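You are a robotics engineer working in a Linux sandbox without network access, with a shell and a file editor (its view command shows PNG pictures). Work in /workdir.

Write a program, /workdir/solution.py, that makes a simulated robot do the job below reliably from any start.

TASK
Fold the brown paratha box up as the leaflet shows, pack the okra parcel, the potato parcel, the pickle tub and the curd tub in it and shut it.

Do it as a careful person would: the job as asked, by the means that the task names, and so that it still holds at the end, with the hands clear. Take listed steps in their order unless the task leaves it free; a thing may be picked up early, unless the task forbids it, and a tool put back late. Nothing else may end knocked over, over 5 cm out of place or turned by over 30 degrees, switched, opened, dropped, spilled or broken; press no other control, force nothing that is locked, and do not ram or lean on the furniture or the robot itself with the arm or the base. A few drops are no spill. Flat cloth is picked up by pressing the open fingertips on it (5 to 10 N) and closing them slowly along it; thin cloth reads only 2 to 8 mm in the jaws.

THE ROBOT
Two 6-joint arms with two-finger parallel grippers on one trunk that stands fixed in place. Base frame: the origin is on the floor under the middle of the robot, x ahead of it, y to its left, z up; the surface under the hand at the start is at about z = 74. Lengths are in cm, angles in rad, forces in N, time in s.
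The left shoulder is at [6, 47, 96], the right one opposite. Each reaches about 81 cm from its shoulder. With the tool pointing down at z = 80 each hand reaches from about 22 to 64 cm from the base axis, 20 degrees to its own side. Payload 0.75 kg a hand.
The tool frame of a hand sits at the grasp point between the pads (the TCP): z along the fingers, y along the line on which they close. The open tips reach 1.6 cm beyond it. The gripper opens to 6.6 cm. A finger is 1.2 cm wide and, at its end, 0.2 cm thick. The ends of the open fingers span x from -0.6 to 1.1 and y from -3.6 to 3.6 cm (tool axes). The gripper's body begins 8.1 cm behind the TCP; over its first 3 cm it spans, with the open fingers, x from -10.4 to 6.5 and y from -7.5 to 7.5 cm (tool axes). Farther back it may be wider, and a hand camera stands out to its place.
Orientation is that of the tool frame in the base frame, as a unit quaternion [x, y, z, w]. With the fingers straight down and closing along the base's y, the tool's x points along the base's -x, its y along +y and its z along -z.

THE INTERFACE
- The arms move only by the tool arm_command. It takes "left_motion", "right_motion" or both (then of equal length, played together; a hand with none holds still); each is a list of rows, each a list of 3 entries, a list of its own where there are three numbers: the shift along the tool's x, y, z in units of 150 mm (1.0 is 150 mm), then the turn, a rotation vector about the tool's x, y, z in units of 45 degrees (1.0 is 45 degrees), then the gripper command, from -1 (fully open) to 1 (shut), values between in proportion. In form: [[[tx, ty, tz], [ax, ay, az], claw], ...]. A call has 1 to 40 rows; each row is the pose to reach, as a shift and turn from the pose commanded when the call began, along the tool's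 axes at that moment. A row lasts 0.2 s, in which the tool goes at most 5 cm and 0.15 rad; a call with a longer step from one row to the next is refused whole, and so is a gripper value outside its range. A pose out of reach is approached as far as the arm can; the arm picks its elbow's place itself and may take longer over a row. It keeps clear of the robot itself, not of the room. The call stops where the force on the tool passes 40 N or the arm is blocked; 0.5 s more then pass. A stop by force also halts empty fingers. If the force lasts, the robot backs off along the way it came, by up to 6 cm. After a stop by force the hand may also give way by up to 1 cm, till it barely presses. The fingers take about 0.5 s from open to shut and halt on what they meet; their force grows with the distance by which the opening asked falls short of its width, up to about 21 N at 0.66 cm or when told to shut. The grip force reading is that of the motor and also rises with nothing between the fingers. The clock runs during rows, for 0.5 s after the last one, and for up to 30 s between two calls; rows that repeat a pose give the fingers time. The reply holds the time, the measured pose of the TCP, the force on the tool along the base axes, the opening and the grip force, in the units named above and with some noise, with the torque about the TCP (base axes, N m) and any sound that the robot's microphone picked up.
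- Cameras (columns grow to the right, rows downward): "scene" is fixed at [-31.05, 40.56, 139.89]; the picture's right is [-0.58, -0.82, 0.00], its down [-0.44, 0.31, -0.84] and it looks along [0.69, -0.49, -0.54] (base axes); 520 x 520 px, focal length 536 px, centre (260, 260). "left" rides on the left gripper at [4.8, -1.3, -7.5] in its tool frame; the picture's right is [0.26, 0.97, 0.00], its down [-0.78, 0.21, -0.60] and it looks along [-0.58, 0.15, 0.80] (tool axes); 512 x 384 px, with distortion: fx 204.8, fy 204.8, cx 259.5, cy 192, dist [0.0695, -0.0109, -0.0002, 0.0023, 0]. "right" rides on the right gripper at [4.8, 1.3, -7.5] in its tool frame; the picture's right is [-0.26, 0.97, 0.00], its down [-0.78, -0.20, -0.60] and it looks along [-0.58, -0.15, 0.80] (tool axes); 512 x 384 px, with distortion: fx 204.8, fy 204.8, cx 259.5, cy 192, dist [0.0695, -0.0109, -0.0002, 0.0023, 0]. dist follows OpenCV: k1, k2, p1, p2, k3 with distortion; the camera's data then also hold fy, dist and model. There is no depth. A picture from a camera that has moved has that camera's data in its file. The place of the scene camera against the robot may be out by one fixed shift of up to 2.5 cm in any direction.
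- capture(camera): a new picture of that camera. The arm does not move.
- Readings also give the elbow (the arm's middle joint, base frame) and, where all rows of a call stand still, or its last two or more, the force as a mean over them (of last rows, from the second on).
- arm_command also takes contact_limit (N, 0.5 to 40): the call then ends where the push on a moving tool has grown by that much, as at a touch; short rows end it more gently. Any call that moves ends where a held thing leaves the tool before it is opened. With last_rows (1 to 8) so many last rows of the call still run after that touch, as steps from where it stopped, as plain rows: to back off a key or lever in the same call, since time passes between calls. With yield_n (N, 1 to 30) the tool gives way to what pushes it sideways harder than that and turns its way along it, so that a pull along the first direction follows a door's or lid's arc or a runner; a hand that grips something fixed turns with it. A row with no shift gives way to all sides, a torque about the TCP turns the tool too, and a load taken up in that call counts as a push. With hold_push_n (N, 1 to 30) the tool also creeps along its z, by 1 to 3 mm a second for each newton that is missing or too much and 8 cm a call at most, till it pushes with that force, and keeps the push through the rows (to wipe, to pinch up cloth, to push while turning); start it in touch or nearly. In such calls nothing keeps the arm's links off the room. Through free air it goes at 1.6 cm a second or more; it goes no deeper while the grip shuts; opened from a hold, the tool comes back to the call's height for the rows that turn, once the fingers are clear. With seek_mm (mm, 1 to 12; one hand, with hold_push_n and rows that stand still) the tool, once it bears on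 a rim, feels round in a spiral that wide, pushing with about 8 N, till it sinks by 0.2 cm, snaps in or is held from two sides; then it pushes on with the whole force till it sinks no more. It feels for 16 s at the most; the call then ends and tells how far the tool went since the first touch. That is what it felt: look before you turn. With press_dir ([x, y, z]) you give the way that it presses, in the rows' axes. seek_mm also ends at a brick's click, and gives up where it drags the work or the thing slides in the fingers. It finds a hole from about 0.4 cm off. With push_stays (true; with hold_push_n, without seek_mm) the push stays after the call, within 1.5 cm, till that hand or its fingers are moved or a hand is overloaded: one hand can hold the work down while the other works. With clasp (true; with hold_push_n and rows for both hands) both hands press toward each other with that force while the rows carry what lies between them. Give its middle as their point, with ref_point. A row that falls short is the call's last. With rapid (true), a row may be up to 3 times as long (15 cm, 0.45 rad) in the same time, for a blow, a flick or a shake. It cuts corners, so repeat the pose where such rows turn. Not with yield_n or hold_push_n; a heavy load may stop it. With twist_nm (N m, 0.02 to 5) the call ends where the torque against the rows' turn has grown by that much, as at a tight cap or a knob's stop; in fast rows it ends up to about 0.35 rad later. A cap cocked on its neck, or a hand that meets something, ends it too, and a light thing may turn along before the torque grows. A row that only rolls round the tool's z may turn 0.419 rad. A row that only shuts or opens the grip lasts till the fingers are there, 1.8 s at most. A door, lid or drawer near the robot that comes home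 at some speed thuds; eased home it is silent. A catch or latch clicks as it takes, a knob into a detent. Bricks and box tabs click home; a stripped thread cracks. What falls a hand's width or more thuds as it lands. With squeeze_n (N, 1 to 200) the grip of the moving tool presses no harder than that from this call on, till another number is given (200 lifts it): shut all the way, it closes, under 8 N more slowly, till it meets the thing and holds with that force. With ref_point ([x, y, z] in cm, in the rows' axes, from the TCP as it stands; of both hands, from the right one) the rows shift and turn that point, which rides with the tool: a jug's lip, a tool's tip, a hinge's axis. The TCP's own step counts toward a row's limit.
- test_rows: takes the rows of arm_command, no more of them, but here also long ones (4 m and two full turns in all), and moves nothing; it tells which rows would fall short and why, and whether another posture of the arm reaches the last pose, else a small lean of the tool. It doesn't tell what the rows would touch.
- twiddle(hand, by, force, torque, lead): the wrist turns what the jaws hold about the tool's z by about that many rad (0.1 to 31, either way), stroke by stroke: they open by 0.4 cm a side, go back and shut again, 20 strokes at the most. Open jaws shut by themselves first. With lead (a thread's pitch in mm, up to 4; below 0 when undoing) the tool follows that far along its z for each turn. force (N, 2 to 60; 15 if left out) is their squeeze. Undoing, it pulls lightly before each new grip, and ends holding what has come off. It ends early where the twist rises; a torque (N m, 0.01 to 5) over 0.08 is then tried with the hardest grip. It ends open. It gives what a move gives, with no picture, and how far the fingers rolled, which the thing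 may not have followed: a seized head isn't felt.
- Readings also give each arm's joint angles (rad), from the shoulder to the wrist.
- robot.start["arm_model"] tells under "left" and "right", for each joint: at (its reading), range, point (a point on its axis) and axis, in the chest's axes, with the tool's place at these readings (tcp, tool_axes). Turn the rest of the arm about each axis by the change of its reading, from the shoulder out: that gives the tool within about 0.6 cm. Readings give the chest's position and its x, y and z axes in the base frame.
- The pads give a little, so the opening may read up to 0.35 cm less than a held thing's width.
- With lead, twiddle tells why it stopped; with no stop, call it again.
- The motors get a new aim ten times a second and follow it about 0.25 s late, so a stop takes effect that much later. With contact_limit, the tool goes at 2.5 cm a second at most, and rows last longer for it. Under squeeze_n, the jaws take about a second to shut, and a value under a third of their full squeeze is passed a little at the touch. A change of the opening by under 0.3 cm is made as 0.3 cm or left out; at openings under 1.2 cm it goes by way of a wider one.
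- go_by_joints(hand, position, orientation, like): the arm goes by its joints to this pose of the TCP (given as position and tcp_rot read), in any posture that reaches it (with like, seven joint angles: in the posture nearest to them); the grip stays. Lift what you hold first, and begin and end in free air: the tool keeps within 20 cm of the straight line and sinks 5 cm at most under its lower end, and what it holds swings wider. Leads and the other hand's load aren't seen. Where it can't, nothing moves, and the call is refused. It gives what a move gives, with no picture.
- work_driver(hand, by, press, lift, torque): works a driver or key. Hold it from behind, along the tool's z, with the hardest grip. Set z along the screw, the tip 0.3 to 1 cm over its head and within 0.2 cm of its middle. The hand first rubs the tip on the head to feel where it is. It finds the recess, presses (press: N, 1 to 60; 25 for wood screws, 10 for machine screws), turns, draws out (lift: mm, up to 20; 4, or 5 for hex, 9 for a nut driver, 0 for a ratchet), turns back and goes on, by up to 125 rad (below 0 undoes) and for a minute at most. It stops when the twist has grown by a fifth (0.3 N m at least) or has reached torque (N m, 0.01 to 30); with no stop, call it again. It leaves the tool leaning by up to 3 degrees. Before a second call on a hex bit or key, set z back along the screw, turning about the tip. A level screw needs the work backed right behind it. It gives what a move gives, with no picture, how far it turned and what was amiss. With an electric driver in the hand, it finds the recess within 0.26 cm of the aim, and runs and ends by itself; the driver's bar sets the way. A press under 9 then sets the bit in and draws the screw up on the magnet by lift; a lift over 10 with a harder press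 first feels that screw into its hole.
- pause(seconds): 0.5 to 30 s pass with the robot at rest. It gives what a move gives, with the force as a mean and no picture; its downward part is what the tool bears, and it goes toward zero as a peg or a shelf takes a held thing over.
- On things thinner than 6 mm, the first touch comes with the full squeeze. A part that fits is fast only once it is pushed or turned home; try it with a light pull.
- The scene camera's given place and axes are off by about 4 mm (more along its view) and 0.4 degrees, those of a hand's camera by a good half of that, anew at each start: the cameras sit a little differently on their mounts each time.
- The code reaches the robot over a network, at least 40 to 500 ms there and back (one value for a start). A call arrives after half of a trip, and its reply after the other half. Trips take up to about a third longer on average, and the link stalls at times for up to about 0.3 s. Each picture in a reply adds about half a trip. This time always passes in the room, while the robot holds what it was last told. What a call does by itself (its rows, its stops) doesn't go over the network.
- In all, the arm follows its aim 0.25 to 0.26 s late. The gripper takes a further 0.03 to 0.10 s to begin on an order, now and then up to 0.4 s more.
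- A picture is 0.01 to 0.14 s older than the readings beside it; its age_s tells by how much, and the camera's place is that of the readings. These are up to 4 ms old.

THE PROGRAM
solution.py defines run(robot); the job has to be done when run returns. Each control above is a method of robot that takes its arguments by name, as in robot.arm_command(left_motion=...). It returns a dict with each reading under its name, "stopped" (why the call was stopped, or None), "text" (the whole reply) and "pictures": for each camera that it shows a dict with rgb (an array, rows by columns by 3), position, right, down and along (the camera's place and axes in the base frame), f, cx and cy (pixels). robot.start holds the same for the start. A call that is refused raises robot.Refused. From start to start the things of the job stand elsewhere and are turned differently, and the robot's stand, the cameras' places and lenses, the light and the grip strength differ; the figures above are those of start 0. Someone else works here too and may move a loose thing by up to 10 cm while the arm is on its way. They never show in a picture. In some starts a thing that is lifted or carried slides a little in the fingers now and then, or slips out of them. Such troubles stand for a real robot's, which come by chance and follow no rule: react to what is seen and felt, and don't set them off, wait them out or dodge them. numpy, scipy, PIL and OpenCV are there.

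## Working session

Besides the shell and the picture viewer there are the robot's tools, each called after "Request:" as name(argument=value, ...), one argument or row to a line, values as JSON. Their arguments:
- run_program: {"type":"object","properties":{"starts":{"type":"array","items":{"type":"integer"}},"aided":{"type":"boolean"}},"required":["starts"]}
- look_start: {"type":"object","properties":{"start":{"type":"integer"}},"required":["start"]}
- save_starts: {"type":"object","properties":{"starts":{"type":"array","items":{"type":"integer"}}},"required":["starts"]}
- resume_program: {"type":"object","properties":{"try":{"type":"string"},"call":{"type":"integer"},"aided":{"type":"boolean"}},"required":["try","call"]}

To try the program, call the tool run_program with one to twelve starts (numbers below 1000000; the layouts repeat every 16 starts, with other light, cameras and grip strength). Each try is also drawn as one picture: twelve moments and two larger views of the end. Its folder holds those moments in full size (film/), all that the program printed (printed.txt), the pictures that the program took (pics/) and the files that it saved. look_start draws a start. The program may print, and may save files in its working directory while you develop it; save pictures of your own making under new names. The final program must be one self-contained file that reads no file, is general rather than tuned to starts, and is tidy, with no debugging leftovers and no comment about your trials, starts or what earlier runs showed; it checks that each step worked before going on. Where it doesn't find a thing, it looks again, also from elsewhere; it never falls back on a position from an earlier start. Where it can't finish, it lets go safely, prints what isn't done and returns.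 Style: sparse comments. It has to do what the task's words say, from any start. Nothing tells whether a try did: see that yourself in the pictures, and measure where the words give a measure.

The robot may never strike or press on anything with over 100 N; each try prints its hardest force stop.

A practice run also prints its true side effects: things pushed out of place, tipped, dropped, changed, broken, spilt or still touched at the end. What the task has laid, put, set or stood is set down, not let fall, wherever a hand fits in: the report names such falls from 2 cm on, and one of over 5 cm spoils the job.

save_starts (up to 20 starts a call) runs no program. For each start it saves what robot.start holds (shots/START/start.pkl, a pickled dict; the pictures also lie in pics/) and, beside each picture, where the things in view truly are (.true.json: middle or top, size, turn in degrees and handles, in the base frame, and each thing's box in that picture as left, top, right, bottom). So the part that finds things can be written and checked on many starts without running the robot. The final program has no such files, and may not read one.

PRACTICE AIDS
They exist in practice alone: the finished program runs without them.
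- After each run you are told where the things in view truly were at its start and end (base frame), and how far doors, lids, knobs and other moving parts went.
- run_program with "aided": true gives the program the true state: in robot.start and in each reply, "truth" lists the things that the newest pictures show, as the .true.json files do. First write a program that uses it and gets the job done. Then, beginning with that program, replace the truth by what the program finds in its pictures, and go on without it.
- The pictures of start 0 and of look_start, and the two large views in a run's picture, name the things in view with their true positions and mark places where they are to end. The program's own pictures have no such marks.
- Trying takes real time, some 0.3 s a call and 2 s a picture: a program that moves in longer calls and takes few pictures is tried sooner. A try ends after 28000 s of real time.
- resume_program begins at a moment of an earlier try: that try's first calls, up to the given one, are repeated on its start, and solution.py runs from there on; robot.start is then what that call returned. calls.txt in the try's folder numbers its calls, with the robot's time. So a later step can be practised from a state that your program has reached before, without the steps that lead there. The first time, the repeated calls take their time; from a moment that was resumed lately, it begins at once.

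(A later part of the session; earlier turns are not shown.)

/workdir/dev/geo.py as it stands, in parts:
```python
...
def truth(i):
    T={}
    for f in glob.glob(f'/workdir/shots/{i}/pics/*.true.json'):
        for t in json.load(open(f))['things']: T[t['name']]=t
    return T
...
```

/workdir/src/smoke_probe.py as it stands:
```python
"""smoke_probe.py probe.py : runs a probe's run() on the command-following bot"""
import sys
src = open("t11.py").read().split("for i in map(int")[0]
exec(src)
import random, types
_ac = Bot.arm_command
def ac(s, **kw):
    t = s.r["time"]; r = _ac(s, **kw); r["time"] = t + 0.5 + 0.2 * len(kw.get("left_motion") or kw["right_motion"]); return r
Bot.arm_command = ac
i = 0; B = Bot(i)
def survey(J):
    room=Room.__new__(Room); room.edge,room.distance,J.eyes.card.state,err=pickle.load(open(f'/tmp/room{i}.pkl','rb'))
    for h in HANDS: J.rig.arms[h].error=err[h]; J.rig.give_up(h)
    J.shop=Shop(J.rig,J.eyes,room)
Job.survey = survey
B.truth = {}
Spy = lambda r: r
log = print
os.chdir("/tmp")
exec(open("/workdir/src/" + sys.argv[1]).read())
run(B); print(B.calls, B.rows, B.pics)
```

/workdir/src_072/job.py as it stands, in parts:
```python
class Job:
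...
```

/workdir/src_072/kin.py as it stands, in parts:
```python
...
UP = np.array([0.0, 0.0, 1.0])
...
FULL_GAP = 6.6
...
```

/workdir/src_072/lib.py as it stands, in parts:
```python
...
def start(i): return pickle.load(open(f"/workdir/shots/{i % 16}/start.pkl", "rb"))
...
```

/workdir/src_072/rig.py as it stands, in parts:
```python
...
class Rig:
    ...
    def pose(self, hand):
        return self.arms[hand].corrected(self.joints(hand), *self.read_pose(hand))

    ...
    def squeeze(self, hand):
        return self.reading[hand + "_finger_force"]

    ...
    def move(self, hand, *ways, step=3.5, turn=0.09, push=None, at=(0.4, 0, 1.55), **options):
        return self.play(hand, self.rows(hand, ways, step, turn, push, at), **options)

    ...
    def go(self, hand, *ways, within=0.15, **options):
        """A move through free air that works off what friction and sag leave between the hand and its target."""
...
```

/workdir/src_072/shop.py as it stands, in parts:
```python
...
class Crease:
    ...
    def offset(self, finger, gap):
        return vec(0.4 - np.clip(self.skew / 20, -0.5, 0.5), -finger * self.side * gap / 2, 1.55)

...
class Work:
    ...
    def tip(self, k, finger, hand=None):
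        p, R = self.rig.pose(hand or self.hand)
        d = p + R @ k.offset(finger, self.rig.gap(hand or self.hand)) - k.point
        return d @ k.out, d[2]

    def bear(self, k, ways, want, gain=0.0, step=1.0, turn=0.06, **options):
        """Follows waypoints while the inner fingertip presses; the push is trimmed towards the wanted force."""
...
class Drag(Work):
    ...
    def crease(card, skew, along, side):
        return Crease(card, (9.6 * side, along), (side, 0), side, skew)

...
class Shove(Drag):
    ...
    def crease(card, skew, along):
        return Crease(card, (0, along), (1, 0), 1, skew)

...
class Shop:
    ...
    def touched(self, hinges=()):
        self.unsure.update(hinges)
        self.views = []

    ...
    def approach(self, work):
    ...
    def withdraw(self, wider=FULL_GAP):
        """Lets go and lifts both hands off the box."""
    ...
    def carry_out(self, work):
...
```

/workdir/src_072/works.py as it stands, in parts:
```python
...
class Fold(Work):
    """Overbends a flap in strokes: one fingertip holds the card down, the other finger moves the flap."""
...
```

```bash
cd /workdir/src; cat > probes/pick2.py <<'EOF'

import json
def angle_of(w): return SPY.truth.get(w.name, {}).get("now", np.nan)
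def trial(w, option, rnd, out_file):
    rig, hand = w.rig, w.hand
    k = w.crease(w.card, *option); out = w.width; lean = -2.2; w.trim = np.zeros(3)
    H, N, P, S = rnd.choice((0.02, 0.04, 0.065)), rnd.choice((16, 22, 28)), rnd.choice((0, 5)), rnd.choice((5, 7, 10))
    clear = 0.4
    rec = dict(kind="pick", call=SPY.calls, flap=w.name, skew=option[0], H=H, N=N, P=P, S=S, r0=angle_of(w), out=out)
    w.go(k.pose(1, out + clear, 2.5, lean, FULL_GAP), k.pose(1, out + clear, 0.45, lean, FULL_GAP), within=0.1, squeeze_n=200)
    at = lambda l, g, ask=None: k.pose(-1, -inside, 0.17, l, g, ask)
    inside = rig.gap(hand) - out - clear
    for force in (6, 14):
        w.bear(k, [at(lean, rig.gap(hand), FULL_GAP)] * 2, -force * UP)
    table, trace = np.inf, []
    for n in range(9):
        outer, inner = w.tip(k, 1)[1], w.tip(k, -1)[1]
        trace.append((outer, inner, lean, rig.force(hand)[2]))
        table = min(table, outer)
        if outer > table + H and inner - outer < 0.2: break
        lean += max(0.2, 5 * (inner - outer - 0.135 + H))
        if not w.bear(k, [at(lean, rig.gap(hand), FULL_GAP)], -N * UP): raise Balked
    rec.update(trace=np.round(trace, 3).tolist(), g0=rig.gap(hand), x0=w.tip(k, 1)[0] - out, h0=w.tip(k, 1)[1] - table)
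    inside = -w.tip(k, -1)[0]
    gap, closes = inside + out, []
    for n in range(3):
        w.bear(k, [at(lean, gap, gap - 0.55)] * 3, -N * UP - P * k.out, squeeze_n=S)
        closes.append((rig.gap(hand), rig.squeeze(hand), w.tip(k, 1)[0] - out, w.tip(k, 1)[1] - table, w.tip(k, -1)[0] + inside, rig.force(hand) @ k.out, rig.force(hand)[2]))
        if rig.squeeze(hand) > 3.5: break
        gap = rig.gap(hand)
    gap, inside = rig.gap(hand), -w.tip(k, -1)[0]
    rec.update(closes=np.round(closes, 3).tolist(), r1=angle_of(w))
    w.bear(k, [at(lean + u, gap, gap - 0.6) for u in (0.4, 0.8, 1.3, 2, 3, 5, 7.5)], -N * UP - P * k.out, turn=0.14, squeeze_n=S)
    rec.update(r2=angle_of(w), g2=rig.gap(hand), sq2=rig.squeeze(hand), h2=w.tip(k, 1)[1] - table, F2=(float(rig.force(hand) @ k.out), rig.force(hand)[2]), hi=w.tip(k, -1)[1] - table, xi=w.tip(k, -1)[0] + inside)
    print(json.dumps(rec, default=float), file=out_file)
    gap = rig.gap(hand)
    w.bear(k, [at(lean + 7.5, gap + 0.6)] * 2 + [at(lean + 11, gap + 0.6)], -14 * UP, turn=0.14, squeeze_n=200)
    w.move(k.pose(1, out, 1.8, 0, 5), k.pose(1, out - 1, 1.8, -3, 5), k.pose(1, out - 1, 0.3, -3, 5))
    w.move(*[k.pose(1, out - 1, 0.17, -3, 5)] * 3, push=-14 * UP, at=k.offset(1, 5))
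    w.move(k.pose(1, out - 1, 2, -3, 5), k.pose(1, out - 1, 8, 0, 5))

def run(robot):
    global SPY
    SPY = Spy(robot); job = SPY.job = Job(SPY)
    job.survey(); shop, rig = job.shop, job.rig
    rnd = random.Random(int(1000 * robot.start["right_position"][0]))
    works = [Fold(shop, "right side", (-9.6, 0), (-1, 0), -1, 5.19, 171, 87, (2, -2, -5, 5)), Fold(shop, "right lid wing", (-9.24, -26.5), (-1, 0), -1, 4.52, 174, 88, (0, 2, -2)),
             Fold(shop, "left side", (9.6, 0), (1, 0), 1, 5.19, 171, 87, (2, -2, -5, 5)), Fold(shop, "lid flap", (0, -34.45), (0, -1), 1, 4.49, 120, 55, (0, 2, -2)),
             Fold(shop, "left lid wing", (9.24, -26.5), (1, 0), 1, 4.52, 174, 88, (0, 2, -2)), Fold(shop, "inner wall", (0, 15.375), (0, 1), -1, 5.315, 152, 65, (-2, 0, 2))]
    out_file = open("picks.txt", "w", buffering=1)
    for n, count in ((2, 4), (2, 0), (0, 8), (1, 8), (3, 4), (4, 2), (5, 2)):
        w = works[n]
        try:
            if not count: shop.carry_out(w)
            for _ in range(count):
                try:
                    option = shop.approach(w)
                    w.handicap[option] += 0.2
                    shop.touched()
                    trial(w, option, rnd, out_file)
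                except Balked:
                    shop.withdraw()
        except Trouble as e:
            log("FAIL", e); shop.withdraw()
        if rig.reading["time"] > 900: break
    log("END")
EOF
python3 smoke_probe.py probes/pick2.py 2>&1 | tail; wc -l /tmp/picks.txt; head -c 700 /tmp/picks.txt; ./mk.sh kin.py rig.py see.py eyes.py room.py shop.py works.py items.py pack.py job.py dbg.py probes/pick2.py
```

```text
    fold the right side (20, 5) slack 0.4 room -7.7 -> [ 40. -30.   0.] (0, 0, 1) 1.0s
    fold the left lid wing (20, 0) slack -2.6 room 4.1 -> [ 37. -14. -16.] (0, 0, 1) 1.6s
    fold the inner wall (0, -2) slack -1.4 room 4.2 -> [ 38. -17.  -4.] (0, 0, 1) 1.2s
END
371 1353 37
28 /tmp/picks.txt
{"kind": "pick", "call": 4, "flap": "left side", "skew": 0, "H": 0.065, "N": 28, "P": 5, "S": 7, "r0": NaN, "out": 5.19, "trace": [[-0.083, 0.17, -2.2, 20.0], [0.022, 0.17, -1.283, 20.0]], "g0": 6.6, "x0": 0.3983448369566025, "h0": 0.10555760288569616, "closes": [[5.65, 9.0, -0.276, 0.121, 0.275, 0.0, 20.0]], "r1": NaN, "r2": NaN, "g2": 5.050000000000005, "sq2": 9, "h2": 0.8327153811718233, "F2": [0.0, 20.0], "hi": 0.28584678340908454, "xi": 0.2982357775556665}
{"kind": "pick", "call": 15, "flap": "left side", "skew": 0, "H": 0.04, "N": 16, "P": 0, "S": 10, "r0": NaN, "out": 5.19, "trace": [[-0.083, 0.17, -2.2, 20.0], [0.008, 0.17, -1.408, 20.0]], "g0": 6.6, "x0": 0.3980066805165192, "h0": 0
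```

Request:
run_program(
  starts=[0,1,2,3,4,5,7,9,24,28,31,35],
  aided=true,
)

```text
start 0: the program ran to its end; ended at 760 s after 590 calls; force stops 0; side effects: none; picture: runs/074_start0/film.png
truly, at the start (base frame, cm): brown paratha box middle [30.2, -18.8, 74.1], turned 143.0 degrees; okra parcel middle [43.9, 25.2, 75.6], turned -124.0 degrees; brown paratha box inside top [30.2, -18.9, 74.2], turned 143.0 degrees; potato parcel middle [40.2, 19.5, 75.6], turned -122.0 degrees; pickle tub middle [54.4, 18.8, 75.8], turned -123.0 degrees; curd tub middle [50.5, 12.7, 75.8], turned -123.0 degrees; brown paratha box front wall middle [37.8, -8.8, 74.1], turned to -0.0 degrees (shut 90.0, open 0.0); brown paratha box wall top middle [39.5, -6.5, 74.1], turned to -0.0 degrees (shut 90.0, open 0.0); brown paratha box inner wall middle [41.1, -4.2, 74.1], turned to -0.0 degrees (shut 90.0, open 0.0); brown paratha box right front ear middle [28.1, -1.4, 74.1], turned to -0.0 degrees (shut 90.0, open 0.0); order tray middle [46.1, 19.8, 74.6], turned -123.0 degrees; brown paratha box right side middle [20.5, -11.5, 74.1], turned to 0.0 degrees (shut 90.0, open 0.0); brown paratha box left front ear middle [47.6, -16.0, 74.1], turned to -0.0 degrees (shut 90.0, open 0.0); brown paratha box left side middle [40.0, -26.1, 74.1], turned to -0.0 degrees (shut 90.0, open 0.0); brown paratha box back wall middle [22.7, -28.9, 74.1], turned to -0.0 degrees (shut 90.0, open 0.0); brown paratha box left back ear middle [32.5, -36.1, 74.1], turned to 0.0 degrees (shut 90.0, open 0.0)
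truly, at the end (base frame, cm): brown paratha box middle [37.4, -17.4, 74.1], turned 176.0 degrees; okra parcel middle [43.9, 25.2, 75.6], turned -124.0 degrees; brown paratha box inside top [37.4, -17.5, 74.2], turned 176.0 degrees; potato parcel middle [40.2, 19.5, 75.6], turned -122.0 degrees; pickle tub middle [54.4, 18.8, 75.8], turned -123.0 degrees; curd tub middle [50.5, 12.7, 75.8], turned -123.0 degrees; brown paratha box inner wall middle [38.7, 0.8, 74.1], turned to 0.1 degrees (shut 90.0, open 0.0); brown paratha box wall top middle [38.5, -2.0, 74.1], turned to -0.1 degrees (shut 90.0, open 0.0); brown paratha box front wall middle [38.3, -4.8, 74.1], turned to -0.0 degrees (shut 90.0, open 0.0); brown paratha box left front ear middle [48.9, -5.6, 76.6], turned to -18.5 degrees (shut 90.0, open 0.0); brown paratha box right front ear middle [26.2, -3.9, 74.1], turned to 0.4 degrees (shut 90.0, open 0.0); brown paratha box left side middle [47.1, -18.0, 76.7], turned to 87.8 degrees (shut 90.0, open 0.0); brown paratha box right side middle [25.3, -16.5, 74.1], turned to 0.5 degrees (shut 90.0, open 0.0); order tray middle [46.1, 19.8, 74.6], turned -123.0 degrees; brown paratha box back wall middle [36.6, -29.9, 74.1], turned to 0.0 degrees (shut 90.0, open 0.0); brown paratha box left back ear middle [47.1, -30.4, 76.6], turned to -18.4 degrees (shut 90.0, open 0.0)
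truly, parts that move: brown paratha box front wall turns from 90 (shut) to 0 (open) degrees: -0 at the start, -0.2 to 0.2 on the way, -0 at the end; brown paratha box wall top turns from 90 (shut) to 0 (open) degrees: -0 at the start, -0.1 to 4.9 on the way, -0.1 at the end; brown paratha box inner wall turns from 90 (shut) to 0 (open) degrees: -0 at the start, -0.1 to 4.8 on the way, 0.1 at the end; brown paratha box right front ear turns from 90 (shut) to 0 (open) degrees: -0 at the start, -0 to 0.8 on the way, 0.4 at the end; brown paratha box right side turns from 90 (shut) to 0 (open) degrees: 0 at the start, -0.1 to 8.3 on the way, 0.5 at the end; brown paratha box left front ear turns from 90 (shut) to 0 (open) degrees: -0 at the start, -43 to 0.2 on the way, -18.5 at the end; brown paratha box left side turns from 90 (shut) to 0 (open) degrees: -0 at the start, -0.2 to 154.7 on the way, 87.8 at the end; brown paratha box back wall turns from 90 (shut) to 0 (open) degrees: -0 at the start, -0.4 to 0.2 on the way, 0 at the end

start 1: the program ran to its end; ended at 713 s after 530 calls; force stops 2, the hardest at 49 N; side effects: none; picture: runs/074_start1/film.png
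truly, at the start (base frame, cm): brown paratha box middle [32.5, -30.1, 74.1], turned -174.0 degrees; okra parcel middle [46.1, 9.1, 75.6], turned 133.0 degrees; brown paratha box inside top [32.5, -30.2, 74.2], turned -174.0 degrees; potato parcel middle [41.4, 14.1, 75.6], turned 135.0 degrees; pickle tub middle [37.4, 0.5, 75.8], turned 134.0 degrees; curd tub middle [32.4, 5.7, 75.8], turned 134.0 degrees; brown paratha box left side middle [44.7, -28.9, 74.1], turned to 0.0 degrees (shut 90.0, open 0.0); brown paratha box front wall middle [31.2, -17.6, 74.1], turned to -0.0 degrees (shut 90.0, open 0.0); brown paratha box left front ear middle [43.3, -16.3, 74.1], turned to -0.0 degrees (shut 90.0, open 0.0); brown paratha box wall top middle [30.9, -14.8, 74.1], turned to -0.0 degrees (shut 90.0, open 0.0); brown paratha box inner wall middle [30.6, -12.0, 74.1], turned to -0.0 degrees (shut 90.0, open 0.0); brown paratha box back wall middle [33.8, -42.6, 74.1], turned to -0.0 degrees (shut 90.0, open 0.0); brown paratha box right side middle [20.4, -31.4, 74.1], turned to 0.0 degrees (shut 90.0, open 0.0); brown paratha box left back ear middle [45.9, -41.3, 74.1], turned to 0.0 degrees (shut 90.0, open 0.0); order tray middle [40.3, 8.3, 74.6], turned 134.0 degrees; leaflet middle [65.2, -33.4, 87.3], turned -88.0 degrees
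truly, at the end (base frame, cm): brown paratha box middle [37.0, -25.8, 74.1], turned 158.0 degrees; okra parcel middle [46.8, 11.4, 75.6], turned 133.0 degrees; brown paratha box inside top [36.9, -25.9, 74.2], turned 158.0 degrees; potato parcel middle [42.0, 16.2, 75.6], turned 135.0 degrees; pickle tub middle [38.1, 2.6, 75.8], turned 134.0 degrees; curd tub middle [33.1, 7.8, 75.8], turned 134.0 degrees; brown paratha box inner wall middle [43.9, -9.0, 74.1], turned to 0.1 degrees (shut 90.0, open 0.0); brown paratha box wall top middle [42.8, -11.5, 74.1], turned to -0.0 degrees (shut 90.0, open 0.0); brown paratha box front wall middle [41.7, -14.2, 74.1], turned to -0.0 degrees (shut 90.0, open 0.0); brown paratha box left front ear middle [51.7, -18.4, 76.6], turned to -23.4 degrees (shut 90.0, open 0.0); brown paratha box right front ear middle [30.5, -9.5, 74.1], turned to 0.1 degrees (shut 90.0, open 0.0); brown paratha box left side middle [45.9, -29.5, 76.7], turned to 88.3 degrees (shut 90.0, open 0.0); order tray middle [41.0, 10.5, 74.6], turned 134.0 degrees; brown paratha box right side middle [25.7, -21.2, 74.1], turned to 0.1 degrees (shut 90.0, open 0.0); brown paratha box back wall middle [32.2, -37.4, 74.1], turned to -0.0 degrees (shut 90.0, open 0.0); leaflet middle [65.2, -33.4, 87.3], turned -88.0 degrees
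truly, parts that move: brown paratha box left side turns from 90 (shut) to 0 (open) degrees: 0 at the start, -0.1 to 156.3 on the way, 88.3 at the end; brown paratha box front wall turns from 90 (shut) to 0 (open) degrees: -0 at the start, -0.3 to 0.6 on the way, -0 at the end; brown paratha box left front ear turns from 90 (shut) to 0 (open) degrees: -0 at the start, -53.8 to 0.3 on the way, -23.4 at the end; brown paratha box wall top turns from 90 (shut) to 0 (open) degrees: -0 at the start, -0.1 to 5.6 on the way, -0 at the end; brown paratha box inner wall turns from 90 (shut) to 0 (open) degrees: -0 at the start, -0.1 to 5.3 on the way, 0.1 at the end; brown paratha box back wall turns from 90 (shut) to 0 (open) degrees: -0 at the start, -0.4 to 0.3 on the way, -0 at the end; brown paratha box right side turns from 90 (shut) to 0 (open) degrees: 0 at the start, -0.1 to 8.1 on the way, 0.1 at the end; brown paratha box left back ear turns from 90 (shut) to 0 (open) degrees: 0 at the start, -53.7 to 0.1 on the way, -23.4 at the end

start 2: the program ran to its end; ended at 855 s after 551 calls; force stops 0; side effects: none; picture: runs/074_start2/film.png
truly, at the start (base frame, cm): brown paratha box middle [34.7, -37.1, 74.1], turned -177.0 degrees; okra parcel middle [44.2, 1.4, 75.6], turned 99.0 degrees; brown paratha box inside top [34.7, -37.2, 74.2], turned -177.0 degrees; potato parcel middle [43.0, 8.1, 75.6], turned 101.0 degrees; pickle tub middle [32.1, -1.0, 75.8], turned 100.0 degrees; curd tub middle [30.8, 6.1, 75.8], turned 100.0 degrees; order tray middle [38.9, 3.9, 74.6], turned 100.0 degrees; brown paratha box front wall middle [34.0, -24.6, 74.1], turned to -0.0 degrees (shut 90.0, open 0.0); brown paratha box wall top middle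 [33.9, -21.7, 74.1], turned to -0.0 degrees (shut 90.0, open 0.0); brown paratha box inner wall middle [33.7, -18.9, 74.1], turned to -0.0 degrees (shut 90.0, open 0.0); brown paratha box right front ear middle [21.9, -25.2, 74.1], turned to -0.0 degrees (shut 90.0, open 0.0); brown paratha box right side middle [22.5, -37.8, 74.1], turned to 0.0 degrees (shut 90.0, open 0.0); brown paratha box left front ear middle [46.2, -23.8, 74.1], turned to -0.0 degrees (shut 90.0, open 0.0); brown paratha box left side middle [46.9, -36.5, 74.1], turned to 0.0 degrees (shut 90.0, open 0.0); brown paratha box back wall middle [35.4, -49.7, 74.1], turned to -0.0 degrees (shut 90.0, open 0.0); brown paratha box right back ear middle [23.3, -50.3, 74.1], turned to 0.0 degrees (shut 90.0, open 0.0)
truly, at the end (base frame, cm): brown paratha box middle [37.7, -26.2, 74.1], turned 157.0 degrees; okra parcel middle [44.2, 1.8, 75.6], turned 99.0 degrees; brown paratha box inside top [37.6, -26.3, 74.2], turned 157.0 degrees; potato parcel middle [43.1, 8.5, 75.6], turned 101.0 degrees; pickle tub middle [32.1, -0.6, 75.8], turned 100.0 degrees; curd tub middle [30.9, 6.5, 75.8], turned 100.0 degrees; brown paratha box inner wall middle [44.9, -9.5, 74.1], turned to 0.0 degrees (shut 90.0, open 0.0); brown paratha box wall top middle [43.8, -12.0, 74.1], turned to 0.0 degrees (shut 90.0, open 0.0); brown paratha box front wall middle [42.7, -14.6, 74.1], turned to -0.1 degrees (shut 90.0, open 0.0); brown paratha box left front ear middle [52.3, -18.8, 76.6], turned to -13.9 degrees (shut 90.0, open 0.0); brown paratha box right front ear middle [31.5, -9.7, 74.1], turned to 0.5 degrees (shut 90.0, open 0.0); order tray middle [38.9, 4.4, 74.6], turned 100.0 degrees; brown paratha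 box left side middle [46.7, -30.1, 76.7], turned to 85.6 degrees (shut 90.0, open 0.0); brown paratha box right side middle [26.5, -21.3, 74.1], turned to 0.1 degrees (shut 90.0, open 0.0); leaflet middle [64.8, -30.0, 87.3], turned -89.0 degrees; brown paratha box back wall middle [32.7, -37.7, 74.1], turned to 0.0 degrees (shut 90.0, open 0.0)
truly, parts that move: brown paratha box front wall turns from 90 (shut) to 0 (open) degrees: -0 at the start, -0.2 to 0.9 on the way, -0.1 at the end; brown paratha box wall top turns from 90 (shut) to 0 (open) degrees: -0 at the start, -0.2 to 5.4 on the way, 0 at the end; brown paratha box inner wall turns from 90 (shut) to 0 (open) degrees: -0 at the start, -0.1 to 5.2 on the way, 0 at the end; brown paratha box right front ear turns from 90 (shut) to 0 (open) degrees: -0 at the start, -0 to 0.6 on the way, 0.5 at the end; brown paratha box right side turns from 90 (shut) to 0 (open) degrees: 0 at the start, -0.2 to 8.7 on the way, 0.1 at the end; brown paratha box left front ear turns from 90 (shut) to 0 (open) degrees: -0 at the start, -35.3 to 0.4 on the way, -13.9 at the end; brown paratha box left side turns from 90 (shut) to 0 (open) degrees: 0 at the start, -0.1 to 152.6 on the way, 85.6 at the end; brown paratha box back wall turns from 90 (shut) to 0 (open) degrees: -0 at the start, -0.5 to 0.3 on the way, 0 at the end

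start 3: the program ran to its end; ended at 781 s after 591 calls; force stops 1, the hardest at 45 N; side effects: none; picture: runs/074_start3/film.png
truly, at the start (base frame, cm): brown paratha box middle [36.4, -29.6, 74.1], turned -166.0 degrees; okra parcel middle [37.1, 1.5, 75.6], turned 24.0 degrees; brown paratha box inside top [36.4, -29.8, 74.2], turned -166.0 degrees; potato parcel middle [43.2, 4.3, 75.6], turned 26.0 degrees; pickle tub middle [31.7, 12.6, 75.8], turned 25.0 degrees; curd tub middle [38.3, 15.6, 75.8], turned 25.0 degrees; order tray middle [38.1, 7.3, 74.6], turned 25.0 degrees; brown paratha box back wall middle [39.3, -41.9, 74.1], turned to -0.0 degrees (shut 90.0, open 0.0); brown paratha box left side middle [48.2, -26.8, 74.1], turned to 0.0 degrees (shut 90.0, open 0.0); brown paratha box right side middle [24.5, -32.5, 74.1], turned to 0.0 degrees (shut 90.0, open 0.0); brown paratha box front wall middle [33.4, -17.4, 74.1], turned to -0.0 degrees (shut 90.0, open 0.0); brown paratha box left back ear middle [51.1, -38.9, 74.1], turned to 0.0 degrees (shut 90.0, open 0.0); brown paratha box wall top middle [32.7, -14.7, 74.1], turned to -0.0 degrees (shut 90.0, open 0.0); brown paratha box right back ear middle [27.4, -44.6, 74.1], turned to 0.0 degrees (shut 90.0, open 0.0); brown paratha box inner wall middle [32.1, -11.9, 74.1], turned to 0.0 degrees (shut 90.0, open 0.0); brown paratha box left front ear middle [45.2, -14.5, 74.1], turned to -0.0 degrees (shut 90.0, open 0.0)
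truly, at the end (base frame, cm): brown paratha box middle [35.2, -29.4, 74.1], turned 157.0 degrees; okra parcel middle [37.1, 1.5, 75.6], turned 24.0 degrees; brown paratha box inside top [35.2, -29.5, 74.2], turned 157.0 degrees; potato parcel middle [43.2, 4.3, 75.6], turned 26.0 degrees; pickle tub middle [31.7, 12.6, 75.8], turned 25.0 degrees; curd tub middle [38.3, 15.6, 75.8], turned 25.0 degrees; brown paratha box inner wall middle [42.4, -12.6, 74.1], turned to 0.0 degrees (shut 90.0, open 0.0); brown paratha box wall top middle [41.3, -15.2, 74.1], turned to -0.0 degrees (shut 90.0, open 0.0); brown paratha box front wall middle [40.2, -17.8, 74.1], turned to -0.0 degrees (shut 90.0, open 0.0); brown paratha box right front ear middle [29.0, -12.9, 74.1], turned to 0.3 degrees (shut 90.0, open 0.0); brown paratha box left front ear middle [50.2, -22.4, 76.7], turned to -28.7 degrees (shut 90.0, open 0.0); brown paratha box left side middle [44.1, -33.1, 76.7], turned to 89.2 degrees (shut 90.0, open 0.0); order tray middle [38.1, 7.3, 74.6], turned 25.0 degrees; brown paratha box right side middle [24.0, -24.5, 74.1], turned to 0.1 degrees (shut 90.0, open 0.0); leaflet middle [65.5, -32.9, 87.3], turned -85.0 degrees; brown paratha box back wall middle [30.3, -40.9, 74.1], turned to -0.0 degrees (shut 90.0, open 0.0)
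truly, parts that move: brown paratha box back wall turns from 90 (shut) to 0 (open) degrees: -0 at the start, -0.5 to 0.5 on the way, -0 at the end; brown paratha box left side turns from 90 (shut) to 0 (open) degrees: 0 at the start, -0.1 to 158.8 on the way, 89.2 at the end; brown paratha box right side turns from 90 (shut) to 0 (open) degrees: 0 at the start, -0.2 to 9 on the way, 0.1 at the end; brown paratha box front wall turns from 90 (shut) to 0 (open) degrees: -0 at the start, -0.2 to 0.9 on the way, -0 at the end; brown paratha box left back ear turns from 90 (shut) to 0 (open) degrees: 0 at the start, -62.8 to 0.4 on the way, -28.8 at the end; brown paratha box wall top turns from 90 (shut) to 0 (open) degrees: -0 at the start, -0.1 to 5.7 on the way, -0 at the end; brown paratha box right back ear turns from 90 (shut) to 0 (open) degrees: 0 at the start, 0 to 1.2 on the way, 0.3 at the end; brown paratha box inner wall turns from 90 (shut) to 0 (open) degrees: 0 at the start, 0 to 5.2 on the way, 0 at the end

start 4: the program ran to its end; ended at 916 s after 534 calls; force stops 5, the hardest at 50 N; side effects: none; picture: runs/074_start4/film.png
truly, at the start (base frame, cm): brown paratha box middle [43.6, -25.6, 74.1], turned 175.0 degrees; okra parcel middle [63.8, 14.5, 75.6], turned 148.0 degrees; brown paratha box inside top [43.6, -25.7, 74.2], turned 175.0 degrees; potato parcel middle [58.0, 18.1, 75.6], turned 149.0 degrees; pickle tub middle [57.6, 3.9, 75.8], turned 149.0 degrees; curd tub middle [51.4, 7.7, 75.8], turned 149.0 degrees; brown paratha box right side middle [31.4, -24.5, 74.1], turned to 0.0 degrees (shut 90.0, open 0.0); brown paratha box right front ear middle [32.6, -11.9, 74.1], turned to -0.0 degrees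 (shut 90.0, open 0.0); brown paratha box front wall middle [44.7, -13.1, 74.1], turned to -0.0 degrees (shut 90.0, open 0.0); brown paratha box wall top middle [45.0, -10.3, 74.1], turned to -0.0 degrees (shut 90.0, open 0.0); brown paratha box inner wall middle [45.2, -7.5, 74.1], turned to -0.0 degrees (shut 90.0, open 0.0); order tray middle [58.4, 12.2, 74.6], turned 149.0 degrees; brown paratha box right back ear middle [30.3, -37.0, 74.1], turned to 0.0 degrees (shut 90.0, open 0.0); brown paratha box back wall middle [42.5, -38.1, 74.1], turned to -0.0 degrees (shut 90.0, open 0.0); brown paratha box left side middle [55.8, -26.7, 74.1], turned to 0.0 degrees (shut 90.0, open 0.0); brown paratha box left front ear middle [56.9, -14.1, 74.1], turned to -0.0 degrees (shut 90.0, open 0.0)
truly, at the end (base frame, cm): brown paratha box middle [43.9, -27.3, 74.1], turned 180.0 degrees; okra parcel middle [63.8, 14.5, 75.6], turned 148.0 degrees; brown paratha box inside top [43.9, -27.4, 74.2], turned 180.0 degrees; potato parcel middle [58.0, 18.1, 75.6], turned 149.0 degrees; pickle tub middle [57.6, 3.9, 75.8], turned 149.0 degrees; curd tub middle [51.4, 7.7, 75.8], turned 149.0 degrees; brown paratha box lid flap middle [43.6, -63.8, 74.1], turned to -0.0 degrees (shut 90.0, open 0.0); brown paratha box lid middle [43.7, -52.0, 74.1], turned to 0.1 degrees (shut 90.0, open 0.0); brown paratha box right lid wing middle [32.3, -52.3, 74.1], turned to 0.1 degrees (shut 90.0, open 0.0); brown paratha box left lid wing middle [55.0, -52.5, 74.1], turned to 0.7 degrees (shut 90.0, open 0.0); brown paratha box back wall middle [43.8, -39.8, 74.1], turned to -0.1 degrees (shut 90.0, open 0.0); brown paratha box right back ear middle [31.6, -39.7, 74.1], turned to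 0.3 degrees (shut 90.0, open 0.0); brown paratha box left back ear middle [54.6, -39.6, 76.7], turned to -26.0 degrees (shut 90.0, open 0.0); brown paratha box left side middle [53.5, -27.3, 76.7], turned to 89.8 degrees (shut 90.0, open 0.0); brown paratha box right side middle [31.7, -27.2, 74.1], turned to 0.1 degrees (shut 90.0, open 0.0); okra tiffin tier middle [52.3, 62.5, 76.4], turned -90.0 degrees
truly, parts that move: brown paratha box right side turns from 90 (shut) to 0 (open) degrees: 0 at the start, -0.1 to 8.6 on the way, 0.1 at the end; brown paratha box right front ear turns from 90 (shut) to 0 (open) degrees: -0 at the start, -0.1 to 0.4 on the way, 0.3 at the end; brown paratha box front wall turns from 90 (shut) to 0 (open) degrees: -0 at the start, -0.1 to 0.3 on the way, -0 at the end; brown paratha box wall top turns from 90 (shut) to 0 (open) degrees: -0 at the start, -0 to 0.1 on the way, 0.1 at the end; brown paratha box inner wall turns from 90 (shut) to 0 (open) degrees: -0 at the start, -0 to 0.1 on the way, 0.1 at the end; brown paratha box right back ear turns from 90 (shut) to 0 (open) degrees: 0 at the start, -0.2 to 0.5 on the way, 0.3 at the end; brown paratha box back wall turns from 90 (shut) to 0 (open) degrees: -0 at the start, -0.2 to 0.3 on the way, -0.1 at the end; brown paratha box left side turns from 90 (shut) to 0 (open) degrees: 0 at the start, -0.1 to 156.5 on the way, 89.8 at the end

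start 5: the program ran to its end; ended at 788 s after 620 calls; force stops 1, the hardest at 42 N; side effects: none; picture: runs/074_start5/film.png
truly, at the start (base frame, cm): brown paratha box middle [49.7, -27.2, 74.1], turned -171.0 degrees; okra parcel middle [58.0, 9.8, 75.6], turned 136.0 degrees; brown paratha box inside top [49.8, -27.4, 74.2], turned -171.0 degrees; potato parcel middle [53.0, 14.4, 75.6], turned 138.0 degrees; pickle tub middle [49.8, 0.6, 75.8], turned 137.0 degrees; curd tub middle [44.5, 5.5, 75.8], turned 137.0 degrees; brown paratha box right front ear middle [35.7, -16.7, 74.1], turned to -0.0 degrees (shut 90.0, open 0.0); brown paratha box right side middle [37.7, -29.2, 74.1], turned to 0.0 degrees (shut 90.0, open 0.0); brown paratha box front wall middle [47.7, -14.8, 74.1], turned to -0.0 degrees (shut 90.0, open 0.0); brown paratha box wall top middle [47.3, -12.0, 74.1], turned to -0.0 degrees (shut 90.0, open 0.0); brown paratha box inner wall middle [46.8, -9.3, 74.1], turned to -0.0 degrees (shut 90.0, open 0.0); order tray middle [52.2, 8.6, 74.6], turned 137.0 degrees; brown paratha box right back ear middle [39.7, -41.5, 74.1], turned to 0.0 degrees (shut 90.0, open 0.0); brown paratha box back wall middle [51.7, -39.7, 74.1], turned to -0.0 degrees (shut 90.0, open 0.0); brown paratha box left front ear middle [59.8, -12.8, 74.1], turned to -0.0 degrees (shut 90.0, open 0.0); brown paratha box left side middle [61.8, -25.3, 74.1], turned to 0.0 degrees (shut 90.0, open 0.0)
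truly, at the end (base frame, cm): brown paratha box middle [46.1, -31.9, 74.1], turned 148.0 degrees; okra parcel middle [58.0, 9.8, 75.6], turned 136.0 degrees; brown paratha box inside top [46.0, -32.0, 74.2], turned 148.0 degrees; potato parcel middle [53.0, 14.4, 75.6], turned 138.0 degrees; pickle tub middle [49.8, 0.7, 75.8], turned 137.0 degrees; curd tub middle [44.5, 5.5, 75.8], turned 137.0 degrees; brown paratha box inner wall middle [55.7, -16.4, 74.1], turned to 0.0 degrees (shut 90.0, open 0.0); brown paratha box wall top middle [54.3, -18.8, 74.1], turned to -0.0 degrees (shut 90.0, open 0.0); brown paratha box front wall middle [52.8, -21.2, 74.1], turned to -0.0 degrees (shut 90.0, open 0.0); brown paratha box right front ear middle [42.5, -14.7, 74.1], turned to 0.2 degrees (shut 90.0, open 0.0); brown paratha box left front ear middle [62.2, -27.8, 76.7], turned to -39.2 degrees (shut 90.0, open 0.0); brown paratha box left side middle [54.2, -37.0, 76.7], turned to 89.8 degrees (shut 90.0, open 0.0); brown paratha box right side middle [35.7, -25.4, 74.1], turned to 0.1 degrees (shut 90.0, open 0.0); order tray middle [52.2, 8.6, 74.6], turned 137.0 degrees; leaflet middle [80.3, -25.6, 87.3], turned -82.0 degrees; brown paratha box back wall middle [39.4, -42.5, 74.1], turned to -0.0 degrees (shut 90.0, open 0.0)
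truly, parts that move: brown paratha box right front ear turns from 90 (shut) to 0 (open) degrees: -0 at the start, -0.2 to 0.4 on the way, 0.2 at the end; brown paratha box right side turns from 90 (shut) to 0 (open) degrees: 0 at the start, -0.1 to 8.5 on the way, 0.1 at the end; brown paratha box front wall turns from 90 (shut) to 0 (open) degrees: -0 at the start, -0.6 to 0.6 on the way, -0 at the end; brown paratha box wall top turns from 90 (shut) to 0 (open) degrees: -0 at the start, -0 to 4.9 on the way, -0 at the end; brown paratha box inner wall turns from 90 (shut) to 0 (open) degrees: -0 at the start, -0 to 4.8 on the way, 0 at the end; brown paratha box right back ear turns from 90 (shut) to 0 (open) degrees: 0 at the start, 0 to 1 on the way, 0.5 at the end; brown paratha box back wall turns from 90 (shut) to 0 (open) degrees: -0 at the start, -0.4 to 0.3 on the way, -0 at the end; brown paratha box left front ear turns from 90 (shut) to 0 (open) degrees: -0 at the start, -74 to 1.1 on the way, -39.2 at the end

start 7: the program ran to its end; ended at 699 s after 567 calls; force stops 2, the hardest at 42 N; side effects: none; picture: runs/074_start7/film.png
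truly, at the start (base frame, cm): brown paratha box middle [33.8, -26.0, 74.1], turned 155.0 degrees; okra parcel middle [48.6, 15.2, 75.6], turned 179.0 degrees; brown paratha box inside top [33.8, -26.1, 74.2], turned 155.0 degrees; potato parcel middle [41.8, 15.3, 75.6], turned -179.0 degrees; pickle tub middle [48.7, 2.9, 75.8], turned 180.0 degrees; curd tub middle [41.5, 3.0, 75.8], turned 180.0 degrees; order tray middle [45.2, 10.5, 74.6], turned 180.0 degrees; brown paratha box right front ear middle [28.1, -9.4, 74.1], turned to -0.0 degrees (shut 90.0, open 0.0); brown paratha box front wall middle [39.1, -14.6, 74.1], turned to -0.0 degrees (shut 90.0, open 0.0); brown paratha box wall top middle [40.3, -12.0, 74.1], turned to -0.0 degrees (shut 90.0, open 0.0); brown paratha box right side middle [22.7, -20.9, 74.1], turned to 0.0 degrees (shut 90.0, open 0.0); brown paratha box inner wall middle [41.5, -9.5, 74.1], turned to -0.0 degrees (shut 90.0, open 0.0); brown paratha box left front ear middle [50.2, -19.6, 74.1], turned to -0.0 degrees (shut 90.0, open 0.0); brown paratha box left side middle [44.9, -31.1, 74.1], turned to -0.0 degrees (shut 90.0, open 0.0); brown paratha box right back ear middle [17.5, -32.2, 74.1], turned to 0.0 degrees (shut 90.0, open 0.0); brown paratha box back wall middle [28.5, -37.4, 74.1], turned to -0.0 degrees (shut 90.0, open 0.0)
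truly, at the end (base frame, cm): brown paratha box middle [40.4, -27.4, 74.1], turned 152.0 degrees; okra parcel middle [48.6, 15.2, 75.6], turned 179.0 degrees; brown paratha box inside top [40.3, -27.5, 74.2], turned 152.0 degrees; potato parcel middle [41.8, 15.3, 75.6], turned -179.0 degrees; pickle tub middle [48.7, 2.9, 75.8], turned 180.0 degrees; curd tub middle [41.5, 3.0, 75.8], turned 180.0 degrees; brown paratha box inner wall middle [48.9, -11.3, 74.1], turned to 0.0 degrees (shut 90.0, open 0.0); brown paratha box wall top middle [47.6, -13.8, 74.1], turned to -0.0 degrees (shut 90.0, open 0.0); brown paratha box front wall middle [46.3, -16.3, 74.1], turned to -0.0 degrees (shut 90.0, open 0.0); brown paratha box left front ear middle [55.6, -21.3, 76.6], turned to -16.7 degrees (shut 90.0, open 0.0); brown paratha box right front ear middle [35.6, -10.5, 74.1], turned to 0.1 degrees (shut 90.0, open 0.0); brown paratha box left side middle [49.0, -32.0, 76.7], turned to 85.3 degrees (shut 90.0, open 0.0); brown paratha box right side middle [29.6, -21.6, 74.1], turned to 0.1 degrees (shut 90.0, open 0.0); order tray middle [45.2, 10.5, 74.6], turned 180.0 degrees; leaflet middle [69.9, -34.3, 87.3], turned -98.0 degrees; brown paratha box back wall middle [34.4, -38.5, 74.1], turned to -0.0 degrees (shut 90.0, open 0.0)
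truly, parts that move: brown paratha box right front ear turns from 90 (shut) to 0 (open) degrees: -0 at the start, -0 to 0.2 on the way, 0.1 at the end; brown paratha box front wall turns from 90 (shut) to 0 (open) degrees: -0 at the start, -0.1 to 0.3 on the way, -0 at the end; brown paratha box wall top turns from 90 (shut) to 0 (open) degrees: -0 at the start, -0.1 to 5 on the way, -0 at the end; brown paratha box right side turns from 90 (shut) to 0 (open) degrees: 0 at the start, -0.1 to 8.2 on the way, 0.1 at the end; brown paratha box inner wall turns from 90 (shut) to 0 (open) degrees: -0 at the start, -0 to 5.4 on the way, 0 at the end; brown paratha box left front ear turns from 90 (shut) to 0 (open) degrees: -0 at the start, -37.6 to 0.1 on the way, -16.7 at the end; brown paratha box left side turns from 90 (shut) to 0 (open) degrees: -0 at the start, -0.1 to 153.4 on the way, 85.3 at the end; brown paratha box right back ear turns from 90 (shut) to 0 (open) degrees: 0 at the start, -0.1 to 0.3 on the way, 0.2 at the end

start 9: the program ran to its end; ended at 431 s after 320 calls; force stops 0; side effects: none; picture: runs/074_start9/film.png
truly, at the start (base frame, cm): brown paratha box middle [27.0, -28.3, 74.1], turned 167.0 degrees; okra parcel middle [51.3, 7.6, 75.6], turned 110.0 degrees; brown paratha box inside top [27.0, -28.4, 74.2], turned 167.0 degrees; potato parcel middle [48.8, 13.9, 75.6], turned 112.0 degrees; pickle tub middle [39.9, 2.9, 75.8], turned 111.0 degrees; curd tub middle [37.3, 9.6, 75.8], turned 111.0 degrees; order tray middle [45.6, 9.0, 74.6], turned 111.0 degrees; brown paratha box wall top middle [30.6, -13.3, 74.1], turned to -0.0 degrees (shut 90.0, open 0.0); brown paratha box front wall middle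 [29.9, -16.1, 74.1], turned to -0.0 degrees (shut 90.0, open 0.0); brown paratha box inner wall middle [31.2, -10.6, 74.1], turned to -0.0 degrees (shut 90.0, open 0.0); brown paratha box left front ear middle [41.8, -18.8, 74.1], turned to -0.0 degrees (shut 90.0, open 0.0); brown paratha box left side middle [38.9, -31.1, 74.1], turned to 0.0 degrees (shut 90.0, open 0.0); brown paratha box back wall middle [24.1, -40.5, 74.1], turned to -0.0 degrees (shut 90.0, open 0.0); brown paratha box left back ear middle [35.9, -43.3, 74.1], turned to 0.0 degrees (shut 90.0, open 0.0); leaflet middle [64.8, -31.6, 87.3], turned -88.0 degrees
truly, at the end (base frame, cm): brown paratha box middle [23.3, -28.8, 74.1], turned 169.0 degrees; okra parcel middle [51.3, 7.6, 75.6], turned 110.0 degrees; brown paratha box inside top [23.2, -28.9, 74.2], turned 169.0 degrees; potato parcel middle [48.8, 13.9, 75.6], turned 112.0 degrees; pickle tub middle [39.9, 2.9, 75.8], turned 111.0 degrees; curd tub middle [37.3, 9.6, 75.8], turned 111.0 degrees; brown paratha box inner wall middle [26.9, -11.0, 74.1], turned to 0.1 degrees (shut 90.0, open 0.0); brown paratha box wall top middle [26.3, -13.7, 74.1], turned to -0.1 degrees (shut 90.0, open 0.0); brown paratha box front wall middle [25.7, -16.5, 74.1], turned to -0.0 degrees (shut 90.0, open 0.0); brown paratha box left front ear middle [37.4, -18.8, 75.4], turned to 0.6 degrees (shut 90.0, open 0.0); brown paratha box right front ear middle [13.8, -14.0, 74.1], turned to 0.0 degrees (shut 90.0, open 0.0); brown paratha box left side middle [34.9, -31.2, 75.4], turned to 28.6 degrees (shut 90.0, open 0.0); brown paratha box right side middle [11.3, -26.4, 74.1], turned to 0.1 degrees (shut 90.0, open 0.0); order tray middle [45.6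, 9.0, 74.6], turned 111.0 degrees; brown paratha box back wall middle [20.8, -41.2, 74.1], turned to -0.0 degrees (shut 90.0, open 0.0); brown paratha box left back ear middle [32.4, -43.4, 75.3], turned to 0.2 degrees (shut 90.0, open 0.0)
truly, parts that move: brown paratha box wall top turns from 90 (shut) to 0 (open) degrees: -0 at the start, -0.1 to 5.3 on the way, -0.1 at the end; brown paratha box front wall turns from 90 (shut) to 0 (open) degrees: -0 at the start, -0.1 to 0.3 on the way, -0 at the end; brown paratha box inner wall turns from 90 (shut) to 0 (open) degrees: -0 at the start, -0 to 4.9 on the way, 0.1 at the end; brown paratha box left front ear turns from 90 (shut) to 0 (open) degrees: -0 at the start, -0 to 0.7 on the way, 0.6 at the end; brown paratha box left side turns from 90 (shut) to 0 (open) degrees: 0 at the start, -0.1 to 63.1 on the way, 28.6 at the end; brown paratha box back wall turns from 90 (shut) to 0 (open) degrees: -0 at the start, -0 to 0.2 on the way, -0 at the end; brown paratha box left back ear turns from 90 (shut) to 0 (open) degrees: 0 at the start, 0 to 0.2 on the way, 0.2 at the end; brown paratha box left lid wing turns from 90 (shut) to 0 (open) degrees: 0 at the start, 0 to 0.1 on the way, 0.1 at the end

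start 24: the program ran to its end; ended at 814 s after 618 calls; force stops 0; side effects: none; picture: runs/074_start24/film.png
truly, at the start (base frame, cm): brown paratha box middle [42.5, -11.5, 74.1], turned 164.0 degrees; okra parcel middle [57.1, 20.8, 75.7], turned 146.0 degrees; brown paratha box inside top [42.5, -11.6, 74.2], turned 164.0 degrees; potato parcel middle [51.4, 24.6, 75.7], turned 148.0 degrees; pickle tub middle [50.6, 10.4, 76.0], turned 147.0 degrees; curd tub middle [44.6, 14.4, 76.0], turned 147.0 degrees; order tray middle [51.7, 18.7, 74.8], turned 147.0 degrees; brown paratha box right side middle [30.7, -8.2, 74.1], turned to 0.0 degrees (shut 90.0, open 0.0); brown paratha box right front ear middle [34.2, 3.9, 74.1], turned to -0.0 degrees (shut 90.0, open 0.0); brown paratha box right back ear middle [27.4, -20.3, 74.1], turned to 0.0 degrees (shut 90.0, open 0.0); brown paratha box front wall middle [45.9, 0.6, 74.1], turned to -0.0 degrees (shut 90.0, open 0.0); brown paratha box wall top middle [46.6, 3.3, 74.1], turned to -0.0 degrees (shut 90.0, open 0.0); brown paratha box inner wall middle [47.4, 6.0, 74.1], turned to -0.0 degrees (shut 90.0, open 0.0); brown paratha box back wall middle [39.1, -23.6, 74.1], turned to 0.0 degrees (shut 90.0, open 0.0); okra tiffin tier middle [47.3, 67.5, 76.4], turned -90.0 degrees; brown paratha box left side middle [54.3, -14.8, 74.1], turned to 0.0 degrees (shut 90.0, open 0.0)
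truly, at the end (base frame, cm): brown paratha box middle [42.0, -20.8, 74.1], turned 172.0 degrees; okra parcel middle [56.5, 20.6, 75.6], turned 143.0 degrees; brown paratha box inside top [42.0, -20.9, 74.2], turned 172.0 degrees; potato parcel middle [51.0, 24.6, 75.6], turned 145.0 degrees; pickle tub middle [49.4, 10.6, 75.8], turned 144.0 degrees; curd tub middle [43.6, 14.8, 75.8], turned 144.0 degrees; brown paratha box inner wall middle [44.7, -2.8, 74.1], turned to 0.1 degrees (shut 90.0, open 0.0); brown paratha box wall top middle [44.3, -5.5, 74.1], turned to -0.0 degrees (shut 90.0, open 0.0); brown paratha box front wall middle [43.9, -8.3, 74.1], turned to -0.0 degrees (shut 90.0, open 0.0); brown paratha box right front ear middle [31.8, -6.5, 74.1], turned to 0.5 degrees (shut 90.0, open 0.0); brown paratha box left front ear middle [55.1, -10.6, 76.7], turned to -38.3 degrees (shut 90.0, open 0.0); brown paratha box left side middle [51.6, -22.2, 76.7], turned to 89.6 degrees (shut 90.0, open 0.0); brown paratha box right side middle [30.0, -19.0, 74.1], turned to 0.1 degrees (shut 90.0, open 0.0); order tray middle [50.9, 18.7, 74.6], turned 144.0 degrees; brown paratha box back wall middle [40.2, -33.2, 74.1], turned to -0.0 degrees (shut 90.0, open 0.0); brown paratha box left back ear middle [51.6, -34.2, 76.7], turned to -39.7 degrees (shut 90.0, open 0.0)
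truly, parts that move: brown paratha box right side turns from 90 (shut) to 0 (open) degrees: 0 at the start, -0.2 to 0.3 on the way, 0.1 at the end; brown paratha box right front ear turns from 90 (shut) to 0 (open) degrees: -0 at the start, -0 to 1 on the way, 0.5 at the end; brown paratha box right back ear turns from 90 (shut) to 0 (open) degrees: 0 at the start, 0 to 0.5 on the way, 0.3 at the end; brown paratha box front wall turns from 90 (shut) to 0 (open) degrees: -0 at the start, -0.2 to 0.6 on the way, -0 at the end; brown paratha box wall top turns from 90 (shut) to 0 (open) degrees: -0 at the start, -0.6 to 5.6 on the way, -0 at the end; brown paratha box inner wall turns from 90 (shut) to 0 (open) degrees: -0 at the start, -0.6 to 5.3 on the way, 0.1 at the end; brown paratha box back wall turns from 90 (shut) to 0 (open) degrees: 0 at the start, -0.4 to 0.3 on the way, -0 at the end; brown paratha box left side turns from 90 (shut) to 0 (open) degrees: 0 at the start, -0.1 to 162.4 on the way, 89.6 at the end

start 28: the program ran to its end; ended at 705 s after 556 calls; force stops 0; side effects: none; picture: runs/074_start28/film.png
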